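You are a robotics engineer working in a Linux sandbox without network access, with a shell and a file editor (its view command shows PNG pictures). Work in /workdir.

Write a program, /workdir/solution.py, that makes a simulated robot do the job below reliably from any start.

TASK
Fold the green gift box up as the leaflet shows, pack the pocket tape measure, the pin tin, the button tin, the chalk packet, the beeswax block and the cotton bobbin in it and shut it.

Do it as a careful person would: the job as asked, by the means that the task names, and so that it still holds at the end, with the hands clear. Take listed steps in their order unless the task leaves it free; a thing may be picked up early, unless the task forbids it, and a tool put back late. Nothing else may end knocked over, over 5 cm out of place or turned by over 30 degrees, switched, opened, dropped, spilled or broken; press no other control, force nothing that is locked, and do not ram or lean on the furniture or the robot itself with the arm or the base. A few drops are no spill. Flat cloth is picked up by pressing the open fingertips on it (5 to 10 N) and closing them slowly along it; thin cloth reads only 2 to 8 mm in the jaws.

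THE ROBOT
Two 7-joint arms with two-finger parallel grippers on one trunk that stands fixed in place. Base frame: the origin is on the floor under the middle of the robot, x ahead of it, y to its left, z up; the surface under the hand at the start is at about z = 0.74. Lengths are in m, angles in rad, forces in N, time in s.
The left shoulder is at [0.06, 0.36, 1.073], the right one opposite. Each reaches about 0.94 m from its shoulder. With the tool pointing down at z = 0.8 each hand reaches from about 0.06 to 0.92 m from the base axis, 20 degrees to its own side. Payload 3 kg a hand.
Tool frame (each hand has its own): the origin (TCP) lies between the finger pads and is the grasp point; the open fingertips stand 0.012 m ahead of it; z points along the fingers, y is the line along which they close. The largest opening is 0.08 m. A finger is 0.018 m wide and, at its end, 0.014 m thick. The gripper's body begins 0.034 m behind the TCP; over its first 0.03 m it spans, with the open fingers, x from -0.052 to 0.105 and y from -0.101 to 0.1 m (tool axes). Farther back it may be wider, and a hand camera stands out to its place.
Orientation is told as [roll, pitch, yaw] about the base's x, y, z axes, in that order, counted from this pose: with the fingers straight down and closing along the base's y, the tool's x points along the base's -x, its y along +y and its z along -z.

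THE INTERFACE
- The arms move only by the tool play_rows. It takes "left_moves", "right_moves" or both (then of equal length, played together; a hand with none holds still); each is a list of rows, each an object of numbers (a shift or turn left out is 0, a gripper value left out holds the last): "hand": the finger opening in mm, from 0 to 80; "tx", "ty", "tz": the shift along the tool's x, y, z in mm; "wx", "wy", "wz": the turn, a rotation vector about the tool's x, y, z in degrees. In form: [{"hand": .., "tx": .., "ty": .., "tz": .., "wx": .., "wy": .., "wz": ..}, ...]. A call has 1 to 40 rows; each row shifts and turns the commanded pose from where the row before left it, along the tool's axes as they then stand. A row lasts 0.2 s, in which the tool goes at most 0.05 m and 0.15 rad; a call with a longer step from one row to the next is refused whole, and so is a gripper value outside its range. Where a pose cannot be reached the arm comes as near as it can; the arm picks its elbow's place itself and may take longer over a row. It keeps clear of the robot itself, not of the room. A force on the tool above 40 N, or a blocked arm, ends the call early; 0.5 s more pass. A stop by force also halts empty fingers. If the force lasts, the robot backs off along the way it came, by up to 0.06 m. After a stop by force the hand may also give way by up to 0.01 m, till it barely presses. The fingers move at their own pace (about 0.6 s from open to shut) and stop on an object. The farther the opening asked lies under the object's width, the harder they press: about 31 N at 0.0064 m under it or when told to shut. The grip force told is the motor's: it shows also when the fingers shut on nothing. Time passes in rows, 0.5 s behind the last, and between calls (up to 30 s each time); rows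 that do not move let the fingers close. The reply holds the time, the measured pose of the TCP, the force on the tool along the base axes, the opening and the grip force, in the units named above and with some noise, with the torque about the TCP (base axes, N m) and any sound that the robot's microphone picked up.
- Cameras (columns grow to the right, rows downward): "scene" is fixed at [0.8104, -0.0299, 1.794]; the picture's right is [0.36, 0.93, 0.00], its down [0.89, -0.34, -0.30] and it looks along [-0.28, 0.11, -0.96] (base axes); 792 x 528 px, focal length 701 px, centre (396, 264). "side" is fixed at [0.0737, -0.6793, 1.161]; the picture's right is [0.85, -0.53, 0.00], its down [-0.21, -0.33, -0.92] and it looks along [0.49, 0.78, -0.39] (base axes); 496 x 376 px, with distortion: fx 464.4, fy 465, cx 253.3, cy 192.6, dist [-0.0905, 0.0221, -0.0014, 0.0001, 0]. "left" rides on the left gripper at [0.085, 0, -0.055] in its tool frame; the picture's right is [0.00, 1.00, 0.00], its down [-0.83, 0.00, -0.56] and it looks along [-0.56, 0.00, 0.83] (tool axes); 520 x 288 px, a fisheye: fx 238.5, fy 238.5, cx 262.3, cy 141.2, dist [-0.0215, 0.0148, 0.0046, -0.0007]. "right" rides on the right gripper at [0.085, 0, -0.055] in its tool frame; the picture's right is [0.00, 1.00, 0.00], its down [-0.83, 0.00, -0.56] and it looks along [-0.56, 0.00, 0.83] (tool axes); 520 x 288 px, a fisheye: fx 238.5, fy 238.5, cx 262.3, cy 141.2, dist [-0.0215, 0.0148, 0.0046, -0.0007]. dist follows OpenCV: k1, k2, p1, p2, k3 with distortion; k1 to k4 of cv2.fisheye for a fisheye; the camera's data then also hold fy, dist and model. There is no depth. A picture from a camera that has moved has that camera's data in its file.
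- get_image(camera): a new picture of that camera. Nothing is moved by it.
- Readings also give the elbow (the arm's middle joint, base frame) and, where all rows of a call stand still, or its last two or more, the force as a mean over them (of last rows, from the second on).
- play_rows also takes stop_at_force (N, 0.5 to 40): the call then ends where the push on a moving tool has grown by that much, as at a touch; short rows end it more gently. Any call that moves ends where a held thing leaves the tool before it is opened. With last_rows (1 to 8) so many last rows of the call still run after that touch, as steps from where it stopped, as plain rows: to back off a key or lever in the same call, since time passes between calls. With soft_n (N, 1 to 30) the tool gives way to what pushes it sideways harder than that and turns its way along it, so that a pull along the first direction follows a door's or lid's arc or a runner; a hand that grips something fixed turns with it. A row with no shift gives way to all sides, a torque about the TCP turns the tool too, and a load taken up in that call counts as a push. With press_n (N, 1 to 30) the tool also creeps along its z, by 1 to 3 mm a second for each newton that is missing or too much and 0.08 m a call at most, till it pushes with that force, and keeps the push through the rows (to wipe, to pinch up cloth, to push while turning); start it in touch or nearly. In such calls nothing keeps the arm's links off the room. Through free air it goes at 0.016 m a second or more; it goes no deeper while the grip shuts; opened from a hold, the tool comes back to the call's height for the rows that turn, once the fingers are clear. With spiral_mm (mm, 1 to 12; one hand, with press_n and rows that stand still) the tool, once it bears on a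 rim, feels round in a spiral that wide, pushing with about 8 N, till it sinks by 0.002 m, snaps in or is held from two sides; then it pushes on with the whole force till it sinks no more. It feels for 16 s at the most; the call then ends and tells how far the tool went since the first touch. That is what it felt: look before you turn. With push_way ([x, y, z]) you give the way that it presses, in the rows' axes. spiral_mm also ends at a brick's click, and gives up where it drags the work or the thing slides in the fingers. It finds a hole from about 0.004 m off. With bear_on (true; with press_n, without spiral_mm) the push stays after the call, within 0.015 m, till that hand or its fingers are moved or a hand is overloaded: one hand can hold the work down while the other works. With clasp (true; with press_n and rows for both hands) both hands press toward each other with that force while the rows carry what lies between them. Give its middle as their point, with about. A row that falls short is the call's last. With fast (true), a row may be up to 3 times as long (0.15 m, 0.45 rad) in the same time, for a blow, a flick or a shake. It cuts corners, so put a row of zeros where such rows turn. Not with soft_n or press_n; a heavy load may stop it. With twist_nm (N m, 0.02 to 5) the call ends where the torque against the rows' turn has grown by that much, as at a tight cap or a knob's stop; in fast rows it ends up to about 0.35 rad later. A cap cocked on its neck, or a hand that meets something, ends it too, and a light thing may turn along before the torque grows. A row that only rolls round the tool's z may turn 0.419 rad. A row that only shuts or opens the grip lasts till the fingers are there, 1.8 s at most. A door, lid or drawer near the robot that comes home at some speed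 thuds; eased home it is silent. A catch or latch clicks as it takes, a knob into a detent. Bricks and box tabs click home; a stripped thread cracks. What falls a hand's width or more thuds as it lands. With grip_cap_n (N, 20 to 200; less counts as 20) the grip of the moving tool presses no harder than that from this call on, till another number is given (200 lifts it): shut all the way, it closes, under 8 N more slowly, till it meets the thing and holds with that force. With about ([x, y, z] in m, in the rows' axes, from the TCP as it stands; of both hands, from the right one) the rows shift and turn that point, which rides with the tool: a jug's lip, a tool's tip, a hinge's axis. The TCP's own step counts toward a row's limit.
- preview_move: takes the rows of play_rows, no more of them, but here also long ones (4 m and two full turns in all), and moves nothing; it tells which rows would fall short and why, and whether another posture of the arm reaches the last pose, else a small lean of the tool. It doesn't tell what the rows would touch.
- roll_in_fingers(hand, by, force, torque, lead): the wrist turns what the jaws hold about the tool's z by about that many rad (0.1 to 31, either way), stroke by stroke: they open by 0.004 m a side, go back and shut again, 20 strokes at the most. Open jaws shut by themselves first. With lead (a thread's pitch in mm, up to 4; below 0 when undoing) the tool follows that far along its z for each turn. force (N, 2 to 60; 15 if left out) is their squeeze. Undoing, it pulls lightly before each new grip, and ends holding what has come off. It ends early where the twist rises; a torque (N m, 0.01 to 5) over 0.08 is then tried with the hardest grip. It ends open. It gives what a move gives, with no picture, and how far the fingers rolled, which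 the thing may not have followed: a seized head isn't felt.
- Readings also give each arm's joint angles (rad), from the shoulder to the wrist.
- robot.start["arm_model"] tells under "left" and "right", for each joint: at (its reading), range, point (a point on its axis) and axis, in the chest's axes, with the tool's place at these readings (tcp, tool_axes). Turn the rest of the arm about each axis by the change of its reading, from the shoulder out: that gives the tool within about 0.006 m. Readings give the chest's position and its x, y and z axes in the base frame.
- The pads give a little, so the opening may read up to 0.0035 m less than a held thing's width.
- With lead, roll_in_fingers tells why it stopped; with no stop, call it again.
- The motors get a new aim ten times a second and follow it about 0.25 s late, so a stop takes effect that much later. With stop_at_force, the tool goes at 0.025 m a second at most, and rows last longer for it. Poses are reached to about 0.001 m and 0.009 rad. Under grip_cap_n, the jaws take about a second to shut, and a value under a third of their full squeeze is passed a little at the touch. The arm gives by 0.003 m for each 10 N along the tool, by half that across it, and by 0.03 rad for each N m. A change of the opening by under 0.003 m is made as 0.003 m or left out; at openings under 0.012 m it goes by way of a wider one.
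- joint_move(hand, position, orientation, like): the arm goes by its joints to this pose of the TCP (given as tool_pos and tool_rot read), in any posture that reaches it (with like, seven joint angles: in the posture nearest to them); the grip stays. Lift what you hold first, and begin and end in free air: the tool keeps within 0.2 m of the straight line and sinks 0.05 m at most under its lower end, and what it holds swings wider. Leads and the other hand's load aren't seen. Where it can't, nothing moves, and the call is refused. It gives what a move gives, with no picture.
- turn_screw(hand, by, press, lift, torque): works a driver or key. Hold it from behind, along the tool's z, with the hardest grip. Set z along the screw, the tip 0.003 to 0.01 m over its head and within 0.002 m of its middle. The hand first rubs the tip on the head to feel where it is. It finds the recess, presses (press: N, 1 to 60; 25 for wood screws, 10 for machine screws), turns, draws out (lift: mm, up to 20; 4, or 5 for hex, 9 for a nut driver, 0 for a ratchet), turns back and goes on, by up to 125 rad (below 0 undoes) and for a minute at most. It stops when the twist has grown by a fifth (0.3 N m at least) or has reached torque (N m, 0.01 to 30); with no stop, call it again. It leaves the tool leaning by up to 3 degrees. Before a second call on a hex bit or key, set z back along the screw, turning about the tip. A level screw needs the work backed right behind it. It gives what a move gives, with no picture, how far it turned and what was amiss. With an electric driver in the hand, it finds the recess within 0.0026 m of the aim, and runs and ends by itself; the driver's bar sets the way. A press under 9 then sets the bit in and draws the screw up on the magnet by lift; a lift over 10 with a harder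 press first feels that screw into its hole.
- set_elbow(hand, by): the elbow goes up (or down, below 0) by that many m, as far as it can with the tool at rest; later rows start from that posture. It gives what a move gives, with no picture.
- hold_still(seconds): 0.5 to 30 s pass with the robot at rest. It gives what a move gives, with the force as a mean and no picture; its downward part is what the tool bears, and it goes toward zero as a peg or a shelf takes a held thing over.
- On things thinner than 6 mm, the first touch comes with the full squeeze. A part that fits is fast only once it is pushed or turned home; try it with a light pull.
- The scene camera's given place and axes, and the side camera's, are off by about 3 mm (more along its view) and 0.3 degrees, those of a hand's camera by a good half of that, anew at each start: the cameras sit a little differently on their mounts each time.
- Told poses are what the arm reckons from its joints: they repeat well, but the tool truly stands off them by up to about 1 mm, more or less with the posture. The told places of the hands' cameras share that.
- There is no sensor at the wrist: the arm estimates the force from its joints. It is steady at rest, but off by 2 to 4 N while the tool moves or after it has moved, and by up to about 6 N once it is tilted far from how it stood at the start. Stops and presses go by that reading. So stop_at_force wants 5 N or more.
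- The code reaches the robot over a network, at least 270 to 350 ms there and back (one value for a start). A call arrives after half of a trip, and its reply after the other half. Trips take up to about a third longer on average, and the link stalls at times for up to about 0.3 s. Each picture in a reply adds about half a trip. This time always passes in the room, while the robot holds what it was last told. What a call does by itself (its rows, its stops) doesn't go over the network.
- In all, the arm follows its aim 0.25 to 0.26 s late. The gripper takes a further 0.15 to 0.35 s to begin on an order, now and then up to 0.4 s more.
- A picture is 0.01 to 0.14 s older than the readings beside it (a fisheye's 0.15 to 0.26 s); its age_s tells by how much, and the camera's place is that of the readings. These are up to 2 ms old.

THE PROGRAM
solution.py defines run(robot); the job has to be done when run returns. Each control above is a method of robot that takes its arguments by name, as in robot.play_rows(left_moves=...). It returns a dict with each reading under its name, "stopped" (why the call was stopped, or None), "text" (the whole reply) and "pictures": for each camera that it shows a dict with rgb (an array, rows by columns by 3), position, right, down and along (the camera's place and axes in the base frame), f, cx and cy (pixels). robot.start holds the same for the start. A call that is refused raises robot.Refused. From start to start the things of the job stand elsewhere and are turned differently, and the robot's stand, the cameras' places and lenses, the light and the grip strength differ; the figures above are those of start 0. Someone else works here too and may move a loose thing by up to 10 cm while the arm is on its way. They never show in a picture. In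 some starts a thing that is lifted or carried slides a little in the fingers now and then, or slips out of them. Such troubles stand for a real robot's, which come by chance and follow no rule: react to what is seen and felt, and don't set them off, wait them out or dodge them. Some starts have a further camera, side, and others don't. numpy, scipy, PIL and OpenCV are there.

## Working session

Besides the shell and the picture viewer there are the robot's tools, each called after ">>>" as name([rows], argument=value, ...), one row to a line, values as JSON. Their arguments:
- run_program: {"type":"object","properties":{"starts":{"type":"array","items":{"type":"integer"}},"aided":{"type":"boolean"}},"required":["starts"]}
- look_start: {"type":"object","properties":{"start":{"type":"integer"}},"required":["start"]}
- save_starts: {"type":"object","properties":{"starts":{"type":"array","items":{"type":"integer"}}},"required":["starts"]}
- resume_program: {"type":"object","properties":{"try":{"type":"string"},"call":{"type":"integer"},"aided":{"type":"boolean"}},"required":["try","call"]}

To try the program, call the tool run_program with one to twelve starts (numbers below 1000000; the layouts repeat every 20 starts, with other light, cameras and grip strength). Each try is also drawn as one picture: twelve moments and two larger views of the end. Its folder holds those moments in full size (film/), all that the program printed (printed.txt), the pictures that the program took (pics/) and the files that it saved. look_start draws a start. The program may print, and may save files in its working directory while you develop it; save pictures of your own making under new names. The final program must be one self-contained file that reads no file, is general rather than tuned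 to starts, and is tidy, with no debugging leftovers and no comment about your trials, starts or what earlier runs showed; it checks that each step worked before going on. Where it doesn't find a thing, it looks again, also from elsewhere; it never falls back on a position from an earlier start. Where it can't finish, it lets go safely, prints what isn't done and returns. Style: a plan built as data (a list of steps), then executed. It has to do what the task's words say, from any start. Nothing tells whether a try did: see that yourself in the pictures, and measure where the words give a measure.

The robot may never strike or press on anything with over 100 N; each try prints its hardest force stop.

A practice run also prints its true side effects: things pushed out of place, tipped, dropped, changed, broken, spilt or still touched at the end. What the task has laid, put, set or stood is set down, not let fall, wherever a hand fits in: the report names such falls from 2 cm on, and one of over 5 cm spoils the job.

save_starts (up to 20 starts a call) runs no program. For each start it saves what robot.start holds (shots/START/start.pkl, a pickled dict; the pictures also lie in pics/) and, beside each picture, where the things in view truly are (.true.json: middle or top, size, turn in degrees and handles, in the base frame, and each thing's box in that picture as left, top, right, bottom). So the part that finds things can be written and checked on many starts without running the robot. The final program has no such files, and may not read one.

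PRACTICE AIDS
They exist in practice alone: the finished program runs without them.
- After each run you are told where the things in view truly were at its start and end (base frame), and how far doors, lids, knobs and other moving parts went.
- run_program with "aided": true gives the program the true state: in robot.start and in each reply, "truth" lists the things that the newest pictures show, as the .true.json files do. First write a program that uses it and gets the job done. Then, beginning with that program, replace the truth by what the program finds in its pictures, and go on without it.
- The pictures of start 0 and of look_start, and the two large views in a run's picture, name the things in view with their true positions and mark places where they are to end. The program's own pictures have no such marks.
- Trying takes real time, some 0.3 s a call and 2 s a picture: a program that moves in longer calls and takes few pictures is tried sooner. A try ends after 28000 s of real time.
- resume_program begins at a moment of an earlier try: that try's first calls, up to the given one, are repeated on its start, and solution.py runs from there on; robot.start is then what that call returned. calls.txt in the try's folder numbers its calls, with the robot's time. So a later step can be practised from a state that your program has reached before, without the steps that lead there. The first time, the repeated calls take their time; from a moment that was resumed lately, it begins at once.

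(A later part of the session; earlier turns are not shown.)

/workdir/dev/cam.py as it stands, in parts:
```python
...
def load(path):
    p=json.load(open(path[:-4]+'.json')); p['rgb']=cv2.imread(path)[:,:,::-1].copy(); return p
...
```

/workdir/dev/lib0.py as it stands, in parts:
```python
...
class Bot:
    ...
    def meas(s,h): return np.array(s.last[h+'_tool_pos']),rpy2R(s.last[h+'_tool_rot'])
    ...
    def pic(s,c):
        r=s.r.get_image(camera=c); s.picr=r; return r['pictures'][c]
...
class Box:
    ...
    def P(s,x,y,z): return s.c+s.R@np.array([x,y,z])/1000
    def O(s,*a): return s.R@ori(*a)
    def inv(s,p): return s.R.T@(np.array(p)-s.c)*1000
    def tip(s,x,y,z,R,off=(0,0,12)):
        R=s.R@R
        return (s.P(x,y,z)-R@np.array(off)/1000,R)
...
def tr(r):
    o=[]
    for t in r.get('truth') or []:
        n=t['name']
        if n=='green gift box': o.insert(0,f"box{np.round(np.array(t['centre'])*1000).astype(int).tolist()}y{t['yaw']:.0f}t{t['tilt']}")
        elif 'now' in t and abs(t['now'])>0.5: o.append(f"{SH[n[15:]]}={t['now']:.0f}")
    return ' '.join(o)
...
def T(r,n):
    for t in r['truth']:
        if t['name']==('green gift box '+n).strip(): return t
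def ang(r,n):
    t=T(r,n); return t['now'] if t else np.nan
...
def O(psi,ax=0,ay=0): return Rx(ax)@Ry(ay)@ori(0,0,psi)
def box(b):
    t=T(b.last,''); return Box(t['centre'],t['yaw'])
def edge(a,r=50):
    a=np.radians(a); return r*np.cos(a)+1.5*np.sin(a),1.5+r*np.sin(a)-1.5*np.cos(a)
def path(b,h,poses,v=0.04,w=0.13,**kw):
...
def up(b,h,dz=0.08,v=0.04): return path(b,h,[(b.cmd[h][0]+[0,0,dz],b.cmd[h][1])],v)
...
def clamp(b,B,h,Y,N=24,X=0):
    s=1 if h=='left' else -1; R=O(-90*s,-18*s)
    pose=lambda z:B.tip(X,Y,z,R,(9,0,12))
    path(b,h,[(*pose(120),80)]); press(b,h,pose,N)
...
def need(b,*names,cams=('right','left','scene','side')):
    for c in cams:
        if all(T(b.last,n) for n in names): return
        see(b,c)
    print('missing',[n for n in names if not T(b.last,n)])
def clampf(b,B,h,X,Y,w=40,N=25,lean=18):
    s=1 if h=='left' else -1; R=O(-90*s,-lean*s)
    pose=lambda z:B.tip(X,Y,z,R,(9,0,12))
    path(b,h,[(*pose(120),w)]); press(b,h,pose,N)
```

```bash
cd /workdir; ls; ls dev tmp runs | head -120; cat dev/lib0.py
```

```text
dev
pics
runs
shots
solution.py
start0
tmp
dev:
cam.py
e1.py
e10.py
e11.py
e12.py
e13.py
e14.py
e15.py
e16.py
e17.py
e18.py
e19.py
e2.py
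e20.py
e21.py
e22.py
e3.py
e4.py
e5.py
e6.py
e7.py
e7b.py
e8.py
e9.py
f1.py
geo.py
kin.py
lib0.py
pre.py

runs:
002_start2
003_start2
004_start2
005_start2
006_start2
007_start2
008_start2
009_start2
010_start2
011_start2
012_start2
013_start2
014_start2
015_start2
016_start2
017_start2
018_start2
019_start2
020_start2
021_start11
022_start11
023_start11
024_start11
025_start11
026_start11
027_start11
028_start11
029_start0
029_start11
029_start19
030_start11
030_start19
031_start11
032_start11
033_start11
034_start11

tmp:
a.jpg
a.png
b.jpg
k1.py
k2.py
k3.py
k4.py
m0.jpg
m1.jpg
m2.jpg
m3.jpg
maps.py
mont.py
import numpy as np, cv2, pickle
from scipy.spatial.transform import Rotation as Rot
R0=np.diag([-1.,1.,-1.])
def rpy2R(r): return Rot.from_euler('xyz',r).as_matrix()@R0
def R2rpy(R): return Rot.from_matrix(R@R0).as_euler('xyz')
def ori(roll=0,pitch=0,yaw=0): return rpy2R(np.radians([roll,pitch,yaw]))
class Bot:
    def __init__(s,robot):
        s.r=robot; s.last=robot.start; s.cmd={}
        for h in('left','right'): s.sync(h)
    def meas(s,h): return np.array(s.last[h+'_tool_pos']),rpy2R(s.last[h+'_tool_rot'])
    def sync(s,h): s.cmd[h]=s.meas(h)
    def row(s,a,b):
        t=a[1].T@(b[0]-a[0])*1000; w=np.degrees(Rot.from_matrix(a[1].T@b[1]).as_rotvec())
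        return dict(zip(('tx','ty','tz','wx','wy','wz'),map(float,[*t,*w])))
    def line(s,a,b,v=0.04,w=0.13,n=None):
        rv=Rot.from_matrix(a[1].T@b[1]).as_rotvec()
        n=n or max(1,int(np.ceil(max(np.linalg.norm(b[0]-a[0])/v,np.linalg.norm(rv)/w))))
        return [(a[0]+(b[0]-a[0])*k/n,a[1]@Rot.from_rotvec(rv*k/n).as_matrix()) for k in range(1,n+1)]
    def play(s,paths,grip={},**kw):
        n=max(len(p) for p in paths.values())
        for i in range(0,n,40):
            args={}
            for h,p in paths.items():
                p=(list(p)+[p[-1]]*(n-len(p)))[i:i+40]; rows=[]
                for q in p:
                    r=s.row(s.cmd[h],q); s.cmd[h]=q[:2]
                    if len(q)>2: r['hand']=float(q[2])
                    rows.append(r)
                if h in grip and i==0: rows[0]['hand']=grip[h]
                args[h+'_moves']=rows
            s.last=s.r.play_rows(**args,**kw)
            if s.last['stopped']:
                for h in paths: s.sync(h)
                break
        return s.last
    def go(s,h,p,R=None,grip=None,v=0.04,w=0.13,**kw):
        R=s.cmd[h][1] if R is None else R
        return s.play({h:s.line(s.cmd[h],(np.array(p,float),R),v,w)},{} if grip is None else {h:grip},**kw)
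    def pic(s,c):
        r=s.r.get_image(camera=c); s.picr=r; return r['pictures'][c]
def Rz(a): return Rot.from_euler('z',a,degrees=True).as_matrix()
class Box:
    def __init__(s,c,yaw): s.c=np.array([c[0],c[1],0.74]); s.R=Rz(yaw)
    def P(s,x,y,z): return s.c+s.R@np.array([x,y,z])/1000
    def O(s,*a): return s.R@ori(*a)
    def inv(s,p): return s.R.T@(np.array(p)-s.c)*1000
    def tip(s,x,y,z,R,off=(0,0,12)):
        R=s.R@R
        return (s.P(x,y,z)-R@np.array(off)/1000,R)
SH={'left side':'LS','right side':'RS','left front ear':'LFE','right front ear':'RFE','left back ear':'LBE','right back ear':'RBE','front wall':'FW','wall top':'WT','inner wall':'IW','back wall':'BW','lid':'LID','left lid wing':'LW','right lid wing':'RW','lid flap':'FL'}
def tr(r):
    o=[]
    for t in r.get('truth') or []:
        n=t['name']
        if n=='green gift box': o.insert(0,f"box{np.round(np.array(t['centre'])*1000).astype(int).tolist()}y{t['yaw']:.0f}t{t['tilt']}")
        elif 'now' in t and abs(t['now'])>0.5: o.append(f"{SH[n[15:]]}={t['now']:.0f}")
    return ' '.join(o)
def show(b,B,tag,hs=('left','right')):
    r=b.last
    print(tag,*[f"{h[0].upper()}{np.round(B.inv(r[h+'_tool_pos']),1).tolist()}F{np.round(B.R.T@r[h+'_force']).astype(int).tolist()}w{r[h+'_grip_width']*1000:.0f}".replace(' ','') for h in hs],tr(r),(r['stopped'] or '')[:70],*[l for l in r['text'].split('\n') if 'sound' in l or 'click' in l or 'short' in l])
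def T(r,n):
    for t in r['truth']:
        if t['name']==('green gift box '+n).strip(): return t
def ang(r,n):
    t=T(r,n); return t['now'] if t else np.nan
def Ry(a): return Rot.from_euler('y',a,degrees=True).as_matrix()
def Rx(a): return Rot.from_euler('x',a,degrees=True).as_matrix()
def Ry(a): return Rot.from_euler('y',a,degrees=True).as_matrix()
def Rx(a): return Rot.from_euler('x',a,degrees=True).as_matrix()
def O(psi,ax=0,ay=0): return Rx(ax)@Ry(ay)@ori(0,0,psi)
def box(b):
    t=T(b.last,''); return Box(t['centre'],t['yaw'])
def edge(a,r=50):
    a=np.radians(a); return r*np.cos(a)+1.5*np.sin(a),1.5+r*np.sin(a)-1.5*np.cos(a)
def path(b,h,poses,v=0.04,w=0.13,**kw):
    o=[]; cur=b.cmd[h]
    for p in poses:
        l=b.line(cur,p,v,w)
        if len(p)>2: l[0]=(*l[0],p[2])
        o+=l; cur=p
    r=b.play({h:o},**kw)
    if r['stopped'] or 'short' in r['text']:
        print('!!',[l[:170] for l in r['text'].split('\n') if 'short' in l or 'stopped' in l]); b.sync(h)
    return r
def jaws(b,h,w): return b.play({h:[b.cmd[h]]*2},{h:w})
def up(b,h,dz=0.08,v=0.04): return path(b,h,[(b.cmd[h][0]+[0,0,dz],b.cmd[h][1])],v)
def press(b,h,pose,N):
    """pose(z) -> pose; returns z"""
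    path(b,h,[pose(7)]); f0=b.last[h+'_force'][2]; z=3-N/3.5
    path(b,h,[pose(z)],v=0.0015)
    z-=(N-(b.last[h+'_force'][2]-f0))/2.6
    path(b,h,[pose(z)],v=0.0015); return z
def clamp(b,B,h,Y,N=24,X=0):
    s=1 if h=='left' else -1; R=O(-90*s,-18*s)
    pose=lambda z:B.tip(X,Y,z,R,(9,0,12))
    path(b,h,[(*pose(120),80)]); press(b,h,pose,N)
def jq(b,h): return np.round(b.last[h+'_joint angles'],1).tolist()
def see(b,cam='scene'):
    b.pic(cam); b.last={**b.last,'truth':b.picr['truth']}
def prelift(b,B,h,psi,hinge,out,L,nm,d=15,r0=-1,N=25,top=33):
    """hinge: point (X,Y) on the crease, out: unit vector toward the flap's edge, L flap length"""
    out=np.array(out,float); R0=O(psi); sg=np.sign(R0[:2,1]@out); ax=np.array([out[1],-out[0],0])
    def pose(d,z,w,ro):
        return B.tip(*(np.array(hinge)-out*d),z,Rot.from_rotvec(ax*np.radians(ro)).as_matrix()@R0,(0,-sg*(w/2+14),12))
    def log(t=''):
        r=b.last; f=B.R.T@r[h+'_force']; c=T(r,'')
        return f"[{t} a{ang(r,nm):.1f} w{r[h+'_grip_width']*1000:.1f} g{r[h+'_grasp_force']:.0f} F{f[:2]@out:.0f},{f[2]:.0f} b{B.inv(c['centre'])[:2]@out:.0f}]"
    c=w=L+d-14+5
    path(b,h,[(*pose(d,90,w,r0),w),pose(d,7,w,r0)]); f0=b.last[h+'_force'][2]
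    path(b,h,[pose(d,-0.5,w,r0)],v=0.0015); o=[log('light')]
    c-=7; jaws(b,h,c); o.append(log())
    z=-0.5-(N-(b.last[h+'_force'][2]-f0))/2.4
    path(b,h,[pose(d,z,w,r0)],v=0.002); o.append(log('press'))
    while b.last[h+'_grasp_force']<7 and c>w-20:
        c-=3; jaws(b,h,c); o.append(log())
    w1=b.last[h+'_grip_width']*1000; d-=(w-w1)/2; w=w1; cur=r0
    for ro in (5,17,top):
        path(b,h,[pose(d,z-min(r,12)/8,w,r) for r in np.linspace(cur,ro,9)[1:]]); o.append(log(ro)); cur=ro
    path(b,h,[pose(d,z,w,r) for r in (28,23,18,13)]); o.append(log('back'))
    jaws(b,h,c+8); path(b,h,[pose(d,12,w,13)],v=0.005); o.append(log('rel')); print(nm,*o)
    up(b,h,0.07)

def park(b):
    b.play({'left':b.line(b.cmd['left'],(np.array([0.42,0.50,1.0]),O(-90))),'right':b.line(b.cmd['right'],(np.array([0.42,-0.42,1.0]),O(90)))}); see(b)
    print([SH.get(t['name'][15:],'') for t in b.last['truth']])
def need(b,*names,cams=('right','left','scene','side')):
    for c in cams:
        if all(T(b.last,n) for n in names): return
        see(b,c)
    print('missing',[n for n in names if not T(b.last,n)])
def clampf(b,B,h,X,Y,w=40,N=25,lean=18):
    s=1 if h=='left' else -1; R=O(-90*s,-lean*s)
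    pose=lambda z:B.tip(X,Y,z,R,(9,0,12))
    path(b,h,[(*pose(120),w)]); press(b,h,pose,N)
```

```bash
cd /workdir; cat dev/f1.py dev/e22.py; cat dev/cam.py
```

```text
def rv(axis,deg): return Rot.from_rotvec(np.array(axis,float)*np.radians(deg)).as_matrix()
UP=np.array([0,0,1.])
def hand_R(cam):
    cam=np.array(cam,float); return np.column_stack([cam,np.cross(-UP,cam),-UP])
def flap(b,h,nm,hinge,out,L,a0,top,lean=18,F=9,logs=(16,35,60,90,120),B=None):
    B=B or box(b); out=np.array([*out,0.]); ey=np.array([0,1. if h=='left' else -1,0])
    R0=hand_R(ey); sg=np.sign(R0[:,1]@out); off=np.array([0,-sg*14,12])
    H=np.array([*hinge,0.])
    pose=lambda x,z,ln:B.tip(*(H+out*x+UP*z),rv(np.cross(UP,ey),ln)@R0,off)
    l0=lean if a0 else 0
    p=pose(L+8,75,lean); p0=b.cmd[h]; d=B.R@ey*0.06
    path(b,h,[(p0[0]+d,p0[1],0),(p[0]+d,p[1]),p,pose(L+5,8 if a0 else 5,l0)]); need(b,'',nm,cams=(h,'scene')); f0=B.R.T@b.last[h+'_force']
    def st():
        p,Q=b.meas(h); return B.inv(p+Q@off/1000),B.R.T@b.last[h+'_force']-f0
    def log(t=''):
        p,f=st(); c=T(b.last,'')
        return f"[{t} a{ang(b.last,nm):.0f} z{p[2]:.0f} F{f@out:.0f},{f[2]:.0f} b{c['centre'][2]*1000-741:.0f},{c['yaw']:.0f}]"
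    pre=4.; o=[]
    if a0==0:
        path(b,h,[pose(L+3,-0.7,0),pose(L-pre,-0.7,0),pose(L-pre,0.7,0)],v=0.0015)
        for k in range(3):
            d=(F-st()[1]@out)/2
            if d<0.5: break
            pre+=min(d,3); path(b,h,[pose(L-pre,0.7,0)],v=0.001)
        o=[f'{pre:.1f}',log()]
    def at(a,away=0):
        if a>90:
            x,z=edge(a,L-8); return pose(x,z+9*np.sin(np.radians(lean)),lean)
        x,z=edge(a,L)
        if a0: return pose(x+away,z-7,lean)
        return pose(x-np.interp(a,[0,12,30,60],[pre,pre+1.5,pre,0])+away,z+np.interp(a,[40,80],[0.7,-6]),np.interp(a,[1,9],[0,lean]))
    cur=a0
    if a0: path(b,h,[at(a0,6)],v=0.01)
    for t in (*[l for l in logs if a0<l<top-5],top):
        path(b,h,[at(a) for a in np.linspace(cur,t,int((t-cur)/(1.2 if t<17 else 3 if t<63 else 6))+2)[1:]]); cur=t; o.append(log(t))
        if b.last['stopped'] or ang(b.last,nm)<t*0.3: print(nm,*o); raise SystemExit
    k=0.6*top-20; p=at(k,14); o.append(tr(b.last)[24:])
    path(b,h,[at(a) for a in np.arange(cur,k,-12)]+[p,(p[0]+[0,0,0.06],p[1])]); print(nm,*o,'REST',tr(b.last))
def ear(b,h,sx,sy,top=150,s=72,r=40,B=None):
    B=B or box(b); ey=np.array([0,sy,0.]); R=rv(np.cross(UP,ey),12)@hand_R(ey); z=25
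    nm=('left','right')[sx>0]+(' front',' back')[sy>0]+' ear'
    def at(a,r=r): return B.tip(sx*(91.5+35/np.tan(np.radians(s))-r*np.sin(np.radians(a))),sy*(78.4+r*np.cos(np.radians(a))),z,R)
    p=at(-42); path(b,h,[(p[0]+[0,0,0.06],p[1],0),p]); need(b,'',nm,cams=(h,'scene')); o=[]; cur=-42
    for t in (30,75,top-25):
        path(b,h,[at(a) for a in np.linspace(cur,t,int((t-cur)/10)+2)[1:]]); cur=t; o.append(f"[{t} {tr(b.last)[24:]} F{np.round(b.last[h+'_force']).tolist()}]")
    p=at(35); path(b,h,[at(a) for a in np.arange(cur,40,-15)]+[p,(p[0]+[0,0,0.06],p[1])]); print(nm,*o,'REST',tr(b.last))
def unclamp(b,h): up(b,h,0.012,0.004); up(b,h,0.08)
def run(robot):
    b=Bot(robot); B=box(b)
    path(b,'right',[(B.P(-100,-150,200),O(90))])
    clampf(b,B,'left',0,50,w=80,N=26)
    flap(b,'right','right side',(91.5,-55),(1,0),50,0,62)
    flap(b,'right','left side',(-91.5,-55),(-1,0),50,0,62)
    unclamp(b,'left'); clamp(b,box(b),'left',152,N=24)
    flap(b,'right','left side',(-91.5,0),(-1,0),50,22,150)
    flap(b,'right','right side',(91.5,0),(1,0),50,22,143)
    ear(b,'right',1,-1,top=160); ear(b,'right',-1,-1)
    path(b,'right',[(box(b).P(0,-250,200),O(0))]); b.pic('side')
import cv2,numpy as np,json
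def load(path):
    p=json.load(open(path[:-4]+'.json')); p['rgb']=cv2.imread(path)[:,:,::-1].copy(); return p
def project(p,X):
    X=np.asarray(X,float); d=X-np.asarray(p['position'])
    x,y,z=d@np.asarray(p['right']),d@np.asarray(p['down']),d@np.asarray(p['along'])
    fy=p.get('fy',p['f'])
    if p.get('model')=='fisheye':
        r=np.hypot(x,y)+1e-12; t=np.arctan2(r,z); k=p['dist']; t2=t*t
        td=t*(1+t2*(k[0]+t2*(k[1]+t2*(k[2]+t2*k[3]))))
        td=np.where(t>1.5,9,td)
        u,v=x/r*td,y/r*td
    else:
        u,v=x/z,y/z
        if 'dist' in p:
            k1,k2,p1,p2,k3=p['dist']; r2=u*u+v*v; s=1+r2*(k1+r2*(k2+r2*k3))
            u,v=u*s+2*p1*u*v+p2*(r2+2*u*u),v*s+p1*(r2+2*v*v)+2*p2*u*v
    return np.stack([p['f']*u+p['cx'],fy*v+p['cy']],-1)
def ortho(p,c,yaw,xr,yr,res,z):
    # picture's right = +X box, up = +Y box
    xs=np.arange(xr[0],xr[1],res); ys=np.arange(yr[1],yr[0],-res)
    X,Y=np.meshgrid(xs,ys); ca,sa=np.cos(yaw),np.sin(yaw)
    W=np.stack([c[0]+ca*X-sa*Y,c[1]+sa*X+ca*Y,np.full_like(X,z)],-1)
    uv=project(p,W).astype(np.float32)
    return cv2.remap(p['rgb'],uv[...,0],uv[...,1],cv2.INTER_CUBIC)
```

View /workdir/start0/pics/000_scene.png

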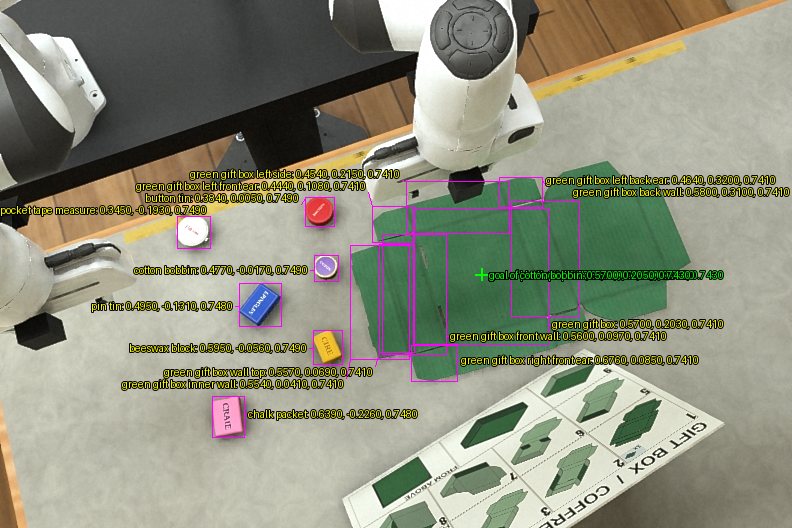

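```bash
cd /workdir; ls pics runs/034_start11 runs/034_start11/* | head -60; cat runs/034_start11/printed.txt; cat dev/e21.py; python3 -c "
import json
t=json.load(open('shots/11/pics/000_scene.true.json'))
t=t if isinstance(t,list) else t
print(json.dumps(t)[:5000])"
```

```text
runs/034_start11/calls.txt
runs/034_start11/film.png
runs/034_start11/printed.txt
runs/034_start11/solution.py

pics:

runs/034_start11:
calls.txt
film
film.png
pics
printed.txt
solution.py

runs/034_start11/film:
00_0s.png
01_7s.png
02_7s.png
03_12s.png
04_19s.png
05_26s.png
06_26s.png
07_32s.png
08_39s.png
09_45s.png
10_45s.png
11_48s.png

runs/034_start11/pics:
000_left.json
000_left.png
000_right.json
000_right.png
000_scene.json
000_scene.png
000_side.json
000_side.png
right side 5.1 [ a0 z0 F9,-1 b0,2] [16 a14 z13 F9,-4 b0,1] [35 a33 z27 F7,-4 b0,1] [62 a55 z41 F5,-1 b0,1] =55 REST box[500, 95, 741]y1t0 RS=25
left side 5.7 [ a0 z0 F9,5 b0,2] [16 a15 z13 F6,-3 b0,2] [35 a2 z30 F1,-0 b0,2]
def trial(b,kind,F,lean,top=14,Y=-55):
    h='right'; nm='left side'; B=box(b)
    R0,W,off,ro={'back':(O(90),0,(14,0),0),'pad':(O(90),80,(-40,0),2.4),'side':(O(0),0,(9,0),0),'corner':(O(65),0,None,0),'corner0':(O(20),0,None,0)}[kind]
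    if off is None:
        c=[np.array([i*9,j*14,12]) for i in(-1,1) for j in(-1,1)]; off=max(c,key=lambda v:(R0@v)[0])
    else: off=R0.T@np.array([*off,0])+[0,0,12]
    z0=0.6 if kind=='pad' else 0
    def pose(x,z,ln): return B.tip(-141.5+x,Y,z+z0,Ry(-ro)@Rx(ln)@R0,off)
    path(b,h,[(*pose(-8,30,0),W),pose(-4,4,0)]); f0=B.R.T@b.last[h+'_force']
    def st():
        p,R=b.meas(h); return B.inv(p+R@off/1000)+[141.5,0,-z0],B.R.T@b.last[h+'_force']-f0
    def log():
        p,f=st(); return f"[z{p[2]:.1f} e{ang(b.last,nm)*50/57.3:.1f} F{-f[0]:.0f},{f[2]:.0f}]"
    x=4.
    path(b,h,[pose(-3,-0.5,0),pose(x,-0.5,0),pose(x,1,0)],v=0.0015)
    for k in range(3):
        d=(F+st()[1][0])/2
        if d<0.5: break
        x+=min(d,3); path(b,h,[pose(x,1,0)],v=0.001)
    o=[log()]
    at=lambda z:pose(x+z*z/100,z,np.interp(z,[1,7],[0,lean]))
    cur=1; H=50*np.sin(np.radians(top))+1.5
    for z in (5,9,H):
        path(b,h,[at(k) for k in np.linspace(cur,z,int((z-cur))+1)[1:]]); cur=z; o.append(log())
    b.last=b.r.hold_still(seconds=3); o.append(log())
    path(b,h,[pose(-6,cur,lean),pose(-8,30,0)],v=0.005)
    print(kind,F,lean,f'x{x:.1f}',*o)
def run(robot):
    b=Bot(robot); B=box(b)
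    path(b,'right',[(B.P(-150,-150,200),O(90))])
    clampf(b,B,'left',45,52,w=60); path(b,'right',[(B.P(-150,-55,60),O(90))]); need(b,'','left side')
    for k,l in (('back',0),('back',18),('pad',0),('pad',18),('corner',0),('side',0),('corner0',0)):
        for F in (6,10): trial(b,k,F,l)
    show(b,B,'end',[])
{"time_s": 0.0, "things": [{"name": "green gift box", "centre": [0.501, 0.095, 0.741], "size": [0.183, 0.163, 0.003], "yaw": 2.0, "tilt": 0, "foot_top_z": [0.74, 0.743], "box": [244, 188, 395, 327]}, {"name": "pocket tape measure", "centre": [0.587, -0.342, 0.749], "size": [0.05, 0.05, 0.018], "yaw": -22.0, "tilt": 0, "foot_top_z": [0.74, 0.758], "box": [521, 428, 557, 457]}, {"name": "green gift box inside", "top": [0.501, 0.097, 0.743], "size": [0.156, 0.126], "yaw": 2.0}, {"name": "pin tin", "centre": [0.53, -0.19, 0.748], "size": [0.056, 0.038, 0.017], "yaw": 149.0, "tilt": 0, "foot_top_z": [0.74, 0.757], "box": [422, 370, 462, 400]}, {"name": "button tin", "centre": [0.464, -0.265, 0.749], "size": [0.045, 0.045, 0.018], "yaw": -102.0, "tilt": 0, "foot_top_z": [0.74, 0.758]}, {"name": "chalk packet", "centre": [0.452, -0.161, 0.748], "size": [0.052, 0.04, 0.016], "yaw": 87.0, "tilt": 0, "foot_top_z": [0.74, 0.756], "box": [367, 378, 408, 423]}, {"name": "beeswax block", "centre": [0.666, -0.098, 0.749], "size": [0.044, 0.03, 0.018], "yaw": 93.0, "tilt": 0, "foot_top_z": [0.74, 0.758], "box": [458, 271, 490, 303]}, {"name": "cotton bobbin", "centre": [0.708, -0.276, 0.749], "size": [0.036, 0.036, 0.019], "yaw": 39.0, "tilt": 0, "foot_top_z": [0.74, 0.759], "box": [556, 348, 583, 373]}, {"name": "green gift box right back ear", "centre": [0.614, 0.205, 0.741], "handles": [[0.609, 0.227, 0.741]], "moves": "turns", "axis": [1.0, 0.03, 0.0], "pivot": [0.616, 0.177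, 0.741], "now": 0.0, "shut_open": [90.0, 0.0], "box": [318, 154, 358, 188]}, {"name": "green gift box right side", "centre": [0.618, 0.099, 0.741], "moves": "turns", "axis": [0.03, -1.0, 0.0], "pivot": [0.592, 0.098, 0.741], "now": 0.0, "shut_open": [90.0, 0.0], "box": [336, 173, 418, 258]}, {"name": "green gift box back wall", "centre": [0.497, 0.202, 0.741], "moves": "turns", "axis": [1.0, 0.03, 0.0], "pivot": [0.498, 0.177, 0.741], "now": -0.0, "shut_open": [90.0, 0.0], "box": [227, 168, 334, 251]}, {"name": "green gift box right lid wing", "centre": [0.6, 0.31, 0.741], "handles": [[0.615, 0.322, 0.741]], "moves": "turns", "axis": [0.03, -1.0, 0.0], "pivot": [0.581, 0.306, 0.741], "now": 0.0, "shut_open": [90.0, 0.0], "box": [280, 110, 319, 166]}, {"name": "green gift box right front ear", "centre": [0.621, -0.008, 0.741], "handles": [[0.617, -0.031, 0.741]], "moves": "turns", "axis": [-1.0, -0.03, 0.0], "pivot": [0.621, 0.021, 0.741], "now": -0.0, "shut_open": [90.0, 0.0], "box": [395, 241, 435, 284]}, {"name": "green gift box lid", "centre": [0.494, 0.304, 0.741], "moves": "turns", "axis": [1.0, 0.03, 0.0], "pivot": [0.497, 0.227, 0.741], "now": 0.0, "shut_open": [90.0, 0.0], "box": [180, 123, 315, 227]}, {"name": "green gift box front wall", "centre": [0.504, -0.011, 0.741], "moves": "turns", "axis": [-1.0, -0.03, 0.0], "pivot": [0.504, 0.014, 0.741], "now": -0.0, "shut_open": [90.0, 0.0], "box": [303, 259, 415, 353]}, {"name": "green gift box wall top", "centre": [0.505, -0.04, 0.741], "moves": "turns", "axis": [-1.0, -0.03, 0.0], "pivot": [0.505, -0.036, 0.741], "now": -0.0, "shut_open": [90.0, 0.0], "box": [323, 283, 415, 354]}]}
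```

```bash
cd /workdir; cat > dev/f2.py <<'EOF'
def rv(axis,deg): return Rot.from_rotvec(np.array(axis,float)*np.radians(deg)).as_matrix()
UP=np.array([0,0,1.])
def hand_R(cam):
    cam=np.array(cam,float); return np.column_stack([cam,np.cross(-UP,cam),-UP])
def flap(b,h,nm,hinge,out,L,a0,top,lean=18,pre=6.5,logs=(16,35,60,90,120),B=None,cam=None,ldir=None,detour=0.06):
    B=B or box(b); out=np.array([*out,0.]); ey=np.array([0,1. if h=='left' else -1,0])
    cam=ey if cam is None else np.array([*cam,0.]); ldir=cam if ldir is None else np.array([*ldir,0.])
    R0=hand_R(cam); sg=np.sign(R0[:,1]@out); off=np.array([0,-sg*14,12])
    H=np.array([*hinge,0.])
    pose=lambda x,z,ln:B.tip(*(H+out*x+UP*z),rv(np.cross(UP,ldir),ln)@R0,off)
    l0=lean if a0 else 0
    p=pose(L+8,75,lean); p0=b.cmd[h]; d=B.R@ey*detour
    path(b,h,[(p0[0]+d,p0[1],0),(p[0]+d,p[1]),p,pose(L+5,8 if a0 else 5,l0)]); need(b,'',nm,cams=(h,'scene')); f0=B.R.T@b.last[h+'_force']
    def st():
        p,Q=b.meas(h); return B.inv(p+Q@off/1000),B.R.T@b.last[h+'_force']-f0
    def log(t=''):
        p,f=st(); c=T(b.last,'')
        return f"[{t} a{ang(b.last,nm):.0f} z{p[2]:.0f} F{f@out:.0f},{f[2]:.0f} b{B.inv(c['centre'])@out:.0f},{c['centre'][2]*1000-741:.0f},{c['yaw']:.0f}]"
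    o=[]
    if a0==0:
        path(b,h,[pose(L+3,-0.7,0),pose(L-pre,-0.7,0),pose(L-pre,0.7,0)],v=0.0015)
        o=[log()]
    def at(a,away=0):
        if a>90:
            x,z=edge(a,L-8); return pose(x,z+9*np.sin(np.radians(lean)),lean)
        x,z=edge(a,L)
        if a0: return pose(x+away,z-7,lean)
        return pose(x-np.interp(a,[0,12,35,60],[pre,pre+1.5,pre+1.5,2])+away,z+np.interp(a,[40,80],[0.7,-6]),np.interp(a,[1,9],[0,lean]))
    cur=a0
    if a0: path(b,h,[at(a0,6)],v=0.01)
    for t in (*[l for l in logs if a0<l<top-5],top):
        path(b,h,[at(a) for a in np.linspace(cur,t,int((t-cur)/(1.5 if t<17 else 3 if t<63 else 6))+2)[1:]]); cur=t; o.append(log(t))
        if b.last['stopped'] or ang(b.last,nm)<t*0.3: print(nm,*o); raise SystemExit
    k=0.6*top-20; p=at(k,14); o.append(tr(b.last)[24:])
    path(b,h,[at(a,0 if a0 else 9*(1-(a-k)/(cur-k))) for a in np.arange(cur,k,-12)]+[p,(p[0]+[0,0,0.06],p[1])]); print(nm,*o,'REST',tr(b.last))
def ear(b,h,sx,sy,top=150,s=72,r=40,B=None):
    B=B or box(b); ey=np.array([0,sy,0.]); R=rv(np.cross(UP,ey),12)@hand_R(ey); z=25
    nm=('left','right')[sx>0]+(' front',' back')[sy>0]+' ear'
    def at(a,r=r): return B.tip(sx*(91.5+35/np.tan(np.radians(s))-r*np.sin(np.radians(a))),sy*(78.4+r*np.cos(np.radians(a))),z,R)
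    p=at(-42); path(b,h,[(p[0]+[0,0,0.06],p[1],0),p]); need(b,'',nm,cams=(h,'scene')); o=[]; cur=-42
    for t in (30,75,top-25):
        path(b,h,[at(a) for a in np.linspace(cur,t,int((t-cur)/10)+2)[1:]]); cur=t; o.append(f"[{t} {tr(b.last)[24:]} F{np.round(b.last[h+'_force']).tolist()}]")
    p=at(35); path(b,h,[at(a) for a in np.arange(cur,40,-15)]+[p,(p[0]+[0,0,0.06],p[1])]); print(nm,*o,'REST',tr(b.last))
def unclamp(b,h): up(b,h,0.012,0.004); up(b,h,0.08)
EOF
cat > dev/e23.py <<'EOF'
def run(robot):
    b=Bot(robot); B=box(b)
    path(b,'right',[(B.P(-100,-150,200),O(90))])
    clampf(b,B,'left',0,50,w=80,N=28)
    flap(b,'right','right side',(91.5,-55),(1,0),50,0,62)
    flap(b,'right','left side',(-91.5,-55),(-1,0),50,0,62)
    unclamp(b,'left'); clamp(b,box(b),'left',152,N=26)
    flap(b,'right','left side',(-91.5,0),(-1,0),50,22,148)
    flap(b,'right','right side',(91.5,0),(1,0),50,22,145)
    ear(b,'right',1,-1,top=150); ear(b,'right',-1,-1)
    path(b,'right',[(box(b).P(0,-250,200),O(0))]); b.pic('side')
EOF
cat dev/lib0.py dev/f2.py dev/e23.py > solution.py
```

```text
(no output)
```

>>> run_program(starts=[11], aided=true)

```text
start 11: the program ran to its end; ended at 118 s after 51 calls; force stops 1, the hardest at 40 N; side effects: gift box back is still touched; picture: runs/035_start11/film.png
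truly, at the start (base frame, m): green gift box middle [0.501, 0.095, 0.741], turned 2.0 degrees; pocket tape measure middle [0.587, -0.342, 0.749], turned -22.0 degrees; green gift box inside top [0.501, 0.097, 0.743], turned 2.0 degrees; pin tin middle [0.53, -0.19, 0.748], turned 149.0 degrees; button tin middle [0.464, -0.265, 0.749], turned -102.0 degrees; chalk packet middle [0.452, -0.161, 0.748], turned 87.0 degrees; beeswax block middle [0.666, -0.098, 0.749], turned 93.0 degrees; cotton bobbin middle [0.708, -0.276, 0.749], turned 39.0 degrees; green gift box right back ear middle [0.614, 0.205, 0.741], turned to 0.0 degrees (shut 90.0, open 0.0); green gift box right side middle [0.618, 0.099, 0.741], turned to 0.0 degrees (shut 90.0, open 0.0); green gift box back wall middle [0.497, 0.202, 0.741], turned to -0.0 degrees (shut 90.0, open 0.0); green gift box right lid wing middle [0.6, 0.31, 0.741], turned to 0.0 degrees (shut 90.0, open 0.0); green gift box right front ear middle [0.621, -0.008, 0.741], turned to -0.0 degrees (shut 90.0, open 0.0); green gift box lid middle [0.494, 0.304, 0.741], turned to 0.0 degrees (shut 90.0, open 0.0); green gift box front wall middle [0.504, -0.011, 0.741], turned to -0.0 degrees (shut 90.0, open 0.0); green gift box wall top middle [0.505, -0.04, 0.741], turned to -0.0 degrees (shut 90.0, open 0.0)
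truly, at the end (base frame, m): green gift box middle [0.54, 0.136, 0.741], turned 10.0 degrees; pocket tape measure middle [0.587, -0.342, 0.749], turned -22.0 degrees; green gift box inside top [0.54, 0.138, 0.743], turned 10.0 degrees; pin tin middle [0.53, -0.19, 0.748], turned 149.0 degrees; button tin middle [0.464, -0.265, 0.749], turned -102.0 degrees; chalk packet middle [0.452, -0.161, 0.748], turned 87.0 degrees; beeswax block middle [0.666, -0.098, 0.749], turned 93.0 degrees; cotton bobbin middle [0.708, -0.276, 0.749], turned 39.0 degrees; green gift box back wall middle [0.522, 0.241, 0.741], turned to -0.0 degrees (shut 90.0, open 0.0); green gift box left back ear middle [0.424, 0.224, 0.765], turned to -1.2 degrees (shut 90.0, open 0.0); green gift box lid middle [0.505, 0.341, 0.741], turned to 0.0 degrees (shut 90.0, open 0.0); green gift box right back ear middle [0.623, 0.258, 0.764], turned to -1.2 degrees (shut 90.0, open 0.0); green gift box left lid wing middle [0.4, 0.326, 0.742], turned to 0.2 degrees (shut 90.0, open 0.0); green gift box left side middle [0.442, 0.119, 0.765], turned to 71.9 degrees (shut 90.0, open 0.0); green gift box right lid wing middle [0.609, 0.362, 0.742], turned to 0.1 degrees (shut 90.0, open 0.0); green gift box right side middle [0.641, 0.153, 0.764], turned to 65.0 degrees (shut 90.0, open 0.0)
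truly, parts that move: green gift box right back ear turns from 90 (shut) to 0 (open) degrees: 0 at the start, -1.4 to 0 on the way, -1.2 at the end; green gift box right side turns from 90 (shut) to 0 (open) degrees: 0 at the start, 0 to 136.5 on the way, 65 at the end; green gift box back wall turns from 90 (shut) to 0 (open) degrees: -0 at the start, -0 to 1.2 on the way, -0 at the end; green gift box right lid wing turns from 90 (shut) to 0 (open) degrees: 0 at the start, 0 to 0.1 on the way, 0.1 at the end; green gift box right front ear turns from 90 (shut) to 0 (open) degrees: -0 at the start, -1.4 to 154.8 on the way, 79.9 at the end; green gift box lid turns from 90 (shut) to 0 (open) degrees: 0 at the start, 0 to 0.5 on the way, 0 at the end; green gift box front wall turns from 90 (shut) to 0 (open) degrees: -0 at the start, -4.9 to -0 on the way, 0 at the end; green gift box wall top turns from 90 (shut) to 0 (open) degrees: -0 at the start, -0 to 2.6 on the way, 1 at the end
right side [ a1 z1 F12,0 b0,0,1] [16 a15 z13 F10,-2 b-1,0,1] [35 a36 z29 F8,2 b-1,0,1] [62 a57 z42 F6,1 b-1,0,1] =57 REST box[500, 95, 741]y1t0 RS=26
left side [ a0 z0 F11,3 b-2,0,2] [16 a14 z11 F5,-5 b-4,0,2] [35 a32 z27 F6,-4 b-5,0,2] [62 a52 z40 F6,-2 b-5,0,2] =52 RS=26 REST box[505, 95, 741]y2t0 LS=23 RS=26
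left side [35 a33 z21 F4,-0 b0,1,2] [60 a56 z36 F4,-0 b0,2,2] [90 a88 z44 F4,-0 b0,1,2] [120 a117 z41 F4,1 b-1,1,2] [148 a139 z30 F8,6 b-2,0,2] =139 LBE=-3 LFE=-3 REST box[505, 96, 742]y2t0 LS=72 LBE=-1 LFE=-1
right side [35 a29 z21 F1,1 b0,1,2] [60 a53 z37 F5,1 b0,1,2] [90 a86 z45 F4,2 b0,0,2] [120 a115 z42 F2,2 b0,1,2] [145 a136 z33 F3,6 b0,0,2] =136 RBE=-1 RFE=-1 LBE=-1 REST box[505, 96, 742]y2t0 RS=71 RBE=-1 LBE=-1 RFE=-1
right front ear [30 E=38 FW=-1 RBE=-1 LBE=-1 F[2.0, -1.0, 1.0]] [75 E=88 WT=1 RS=89 RBE=-1 F[0.0, -2.0, -1.0]] [125 E=155 RS=66 LBE=-1 RBE=-1 WT=1 F[-2.0, -1.0, -0.0]] REST box[504, 96, 742]y2t0 RFE=80 LBE=-1 RBE=-1 WT=1
!! ['stopped in row 4 (left hand): the force on the tool passed its limit at 40 N (the readings are from after the stop); the commanded pose is now the measured one']
left front ear [30 E=24 BW=1 FW=-5 WT=3 LBE=-1 IW=1 RBE=-1 F[-9.0, -4.0, 4.0]] [75 LFE=12 LBE=-1 RBE=-1 LS=83 WT=1 F[-2.0, 1.0, -0.0]] [125 FE=9 LBE=-1 LS=80 RBE=-1 F[-1.0, -2.0, 1.0]] REST box[540, 136, 742]y10t0 LBE=-1 LFE=9 RBE=-1 LS=72
```

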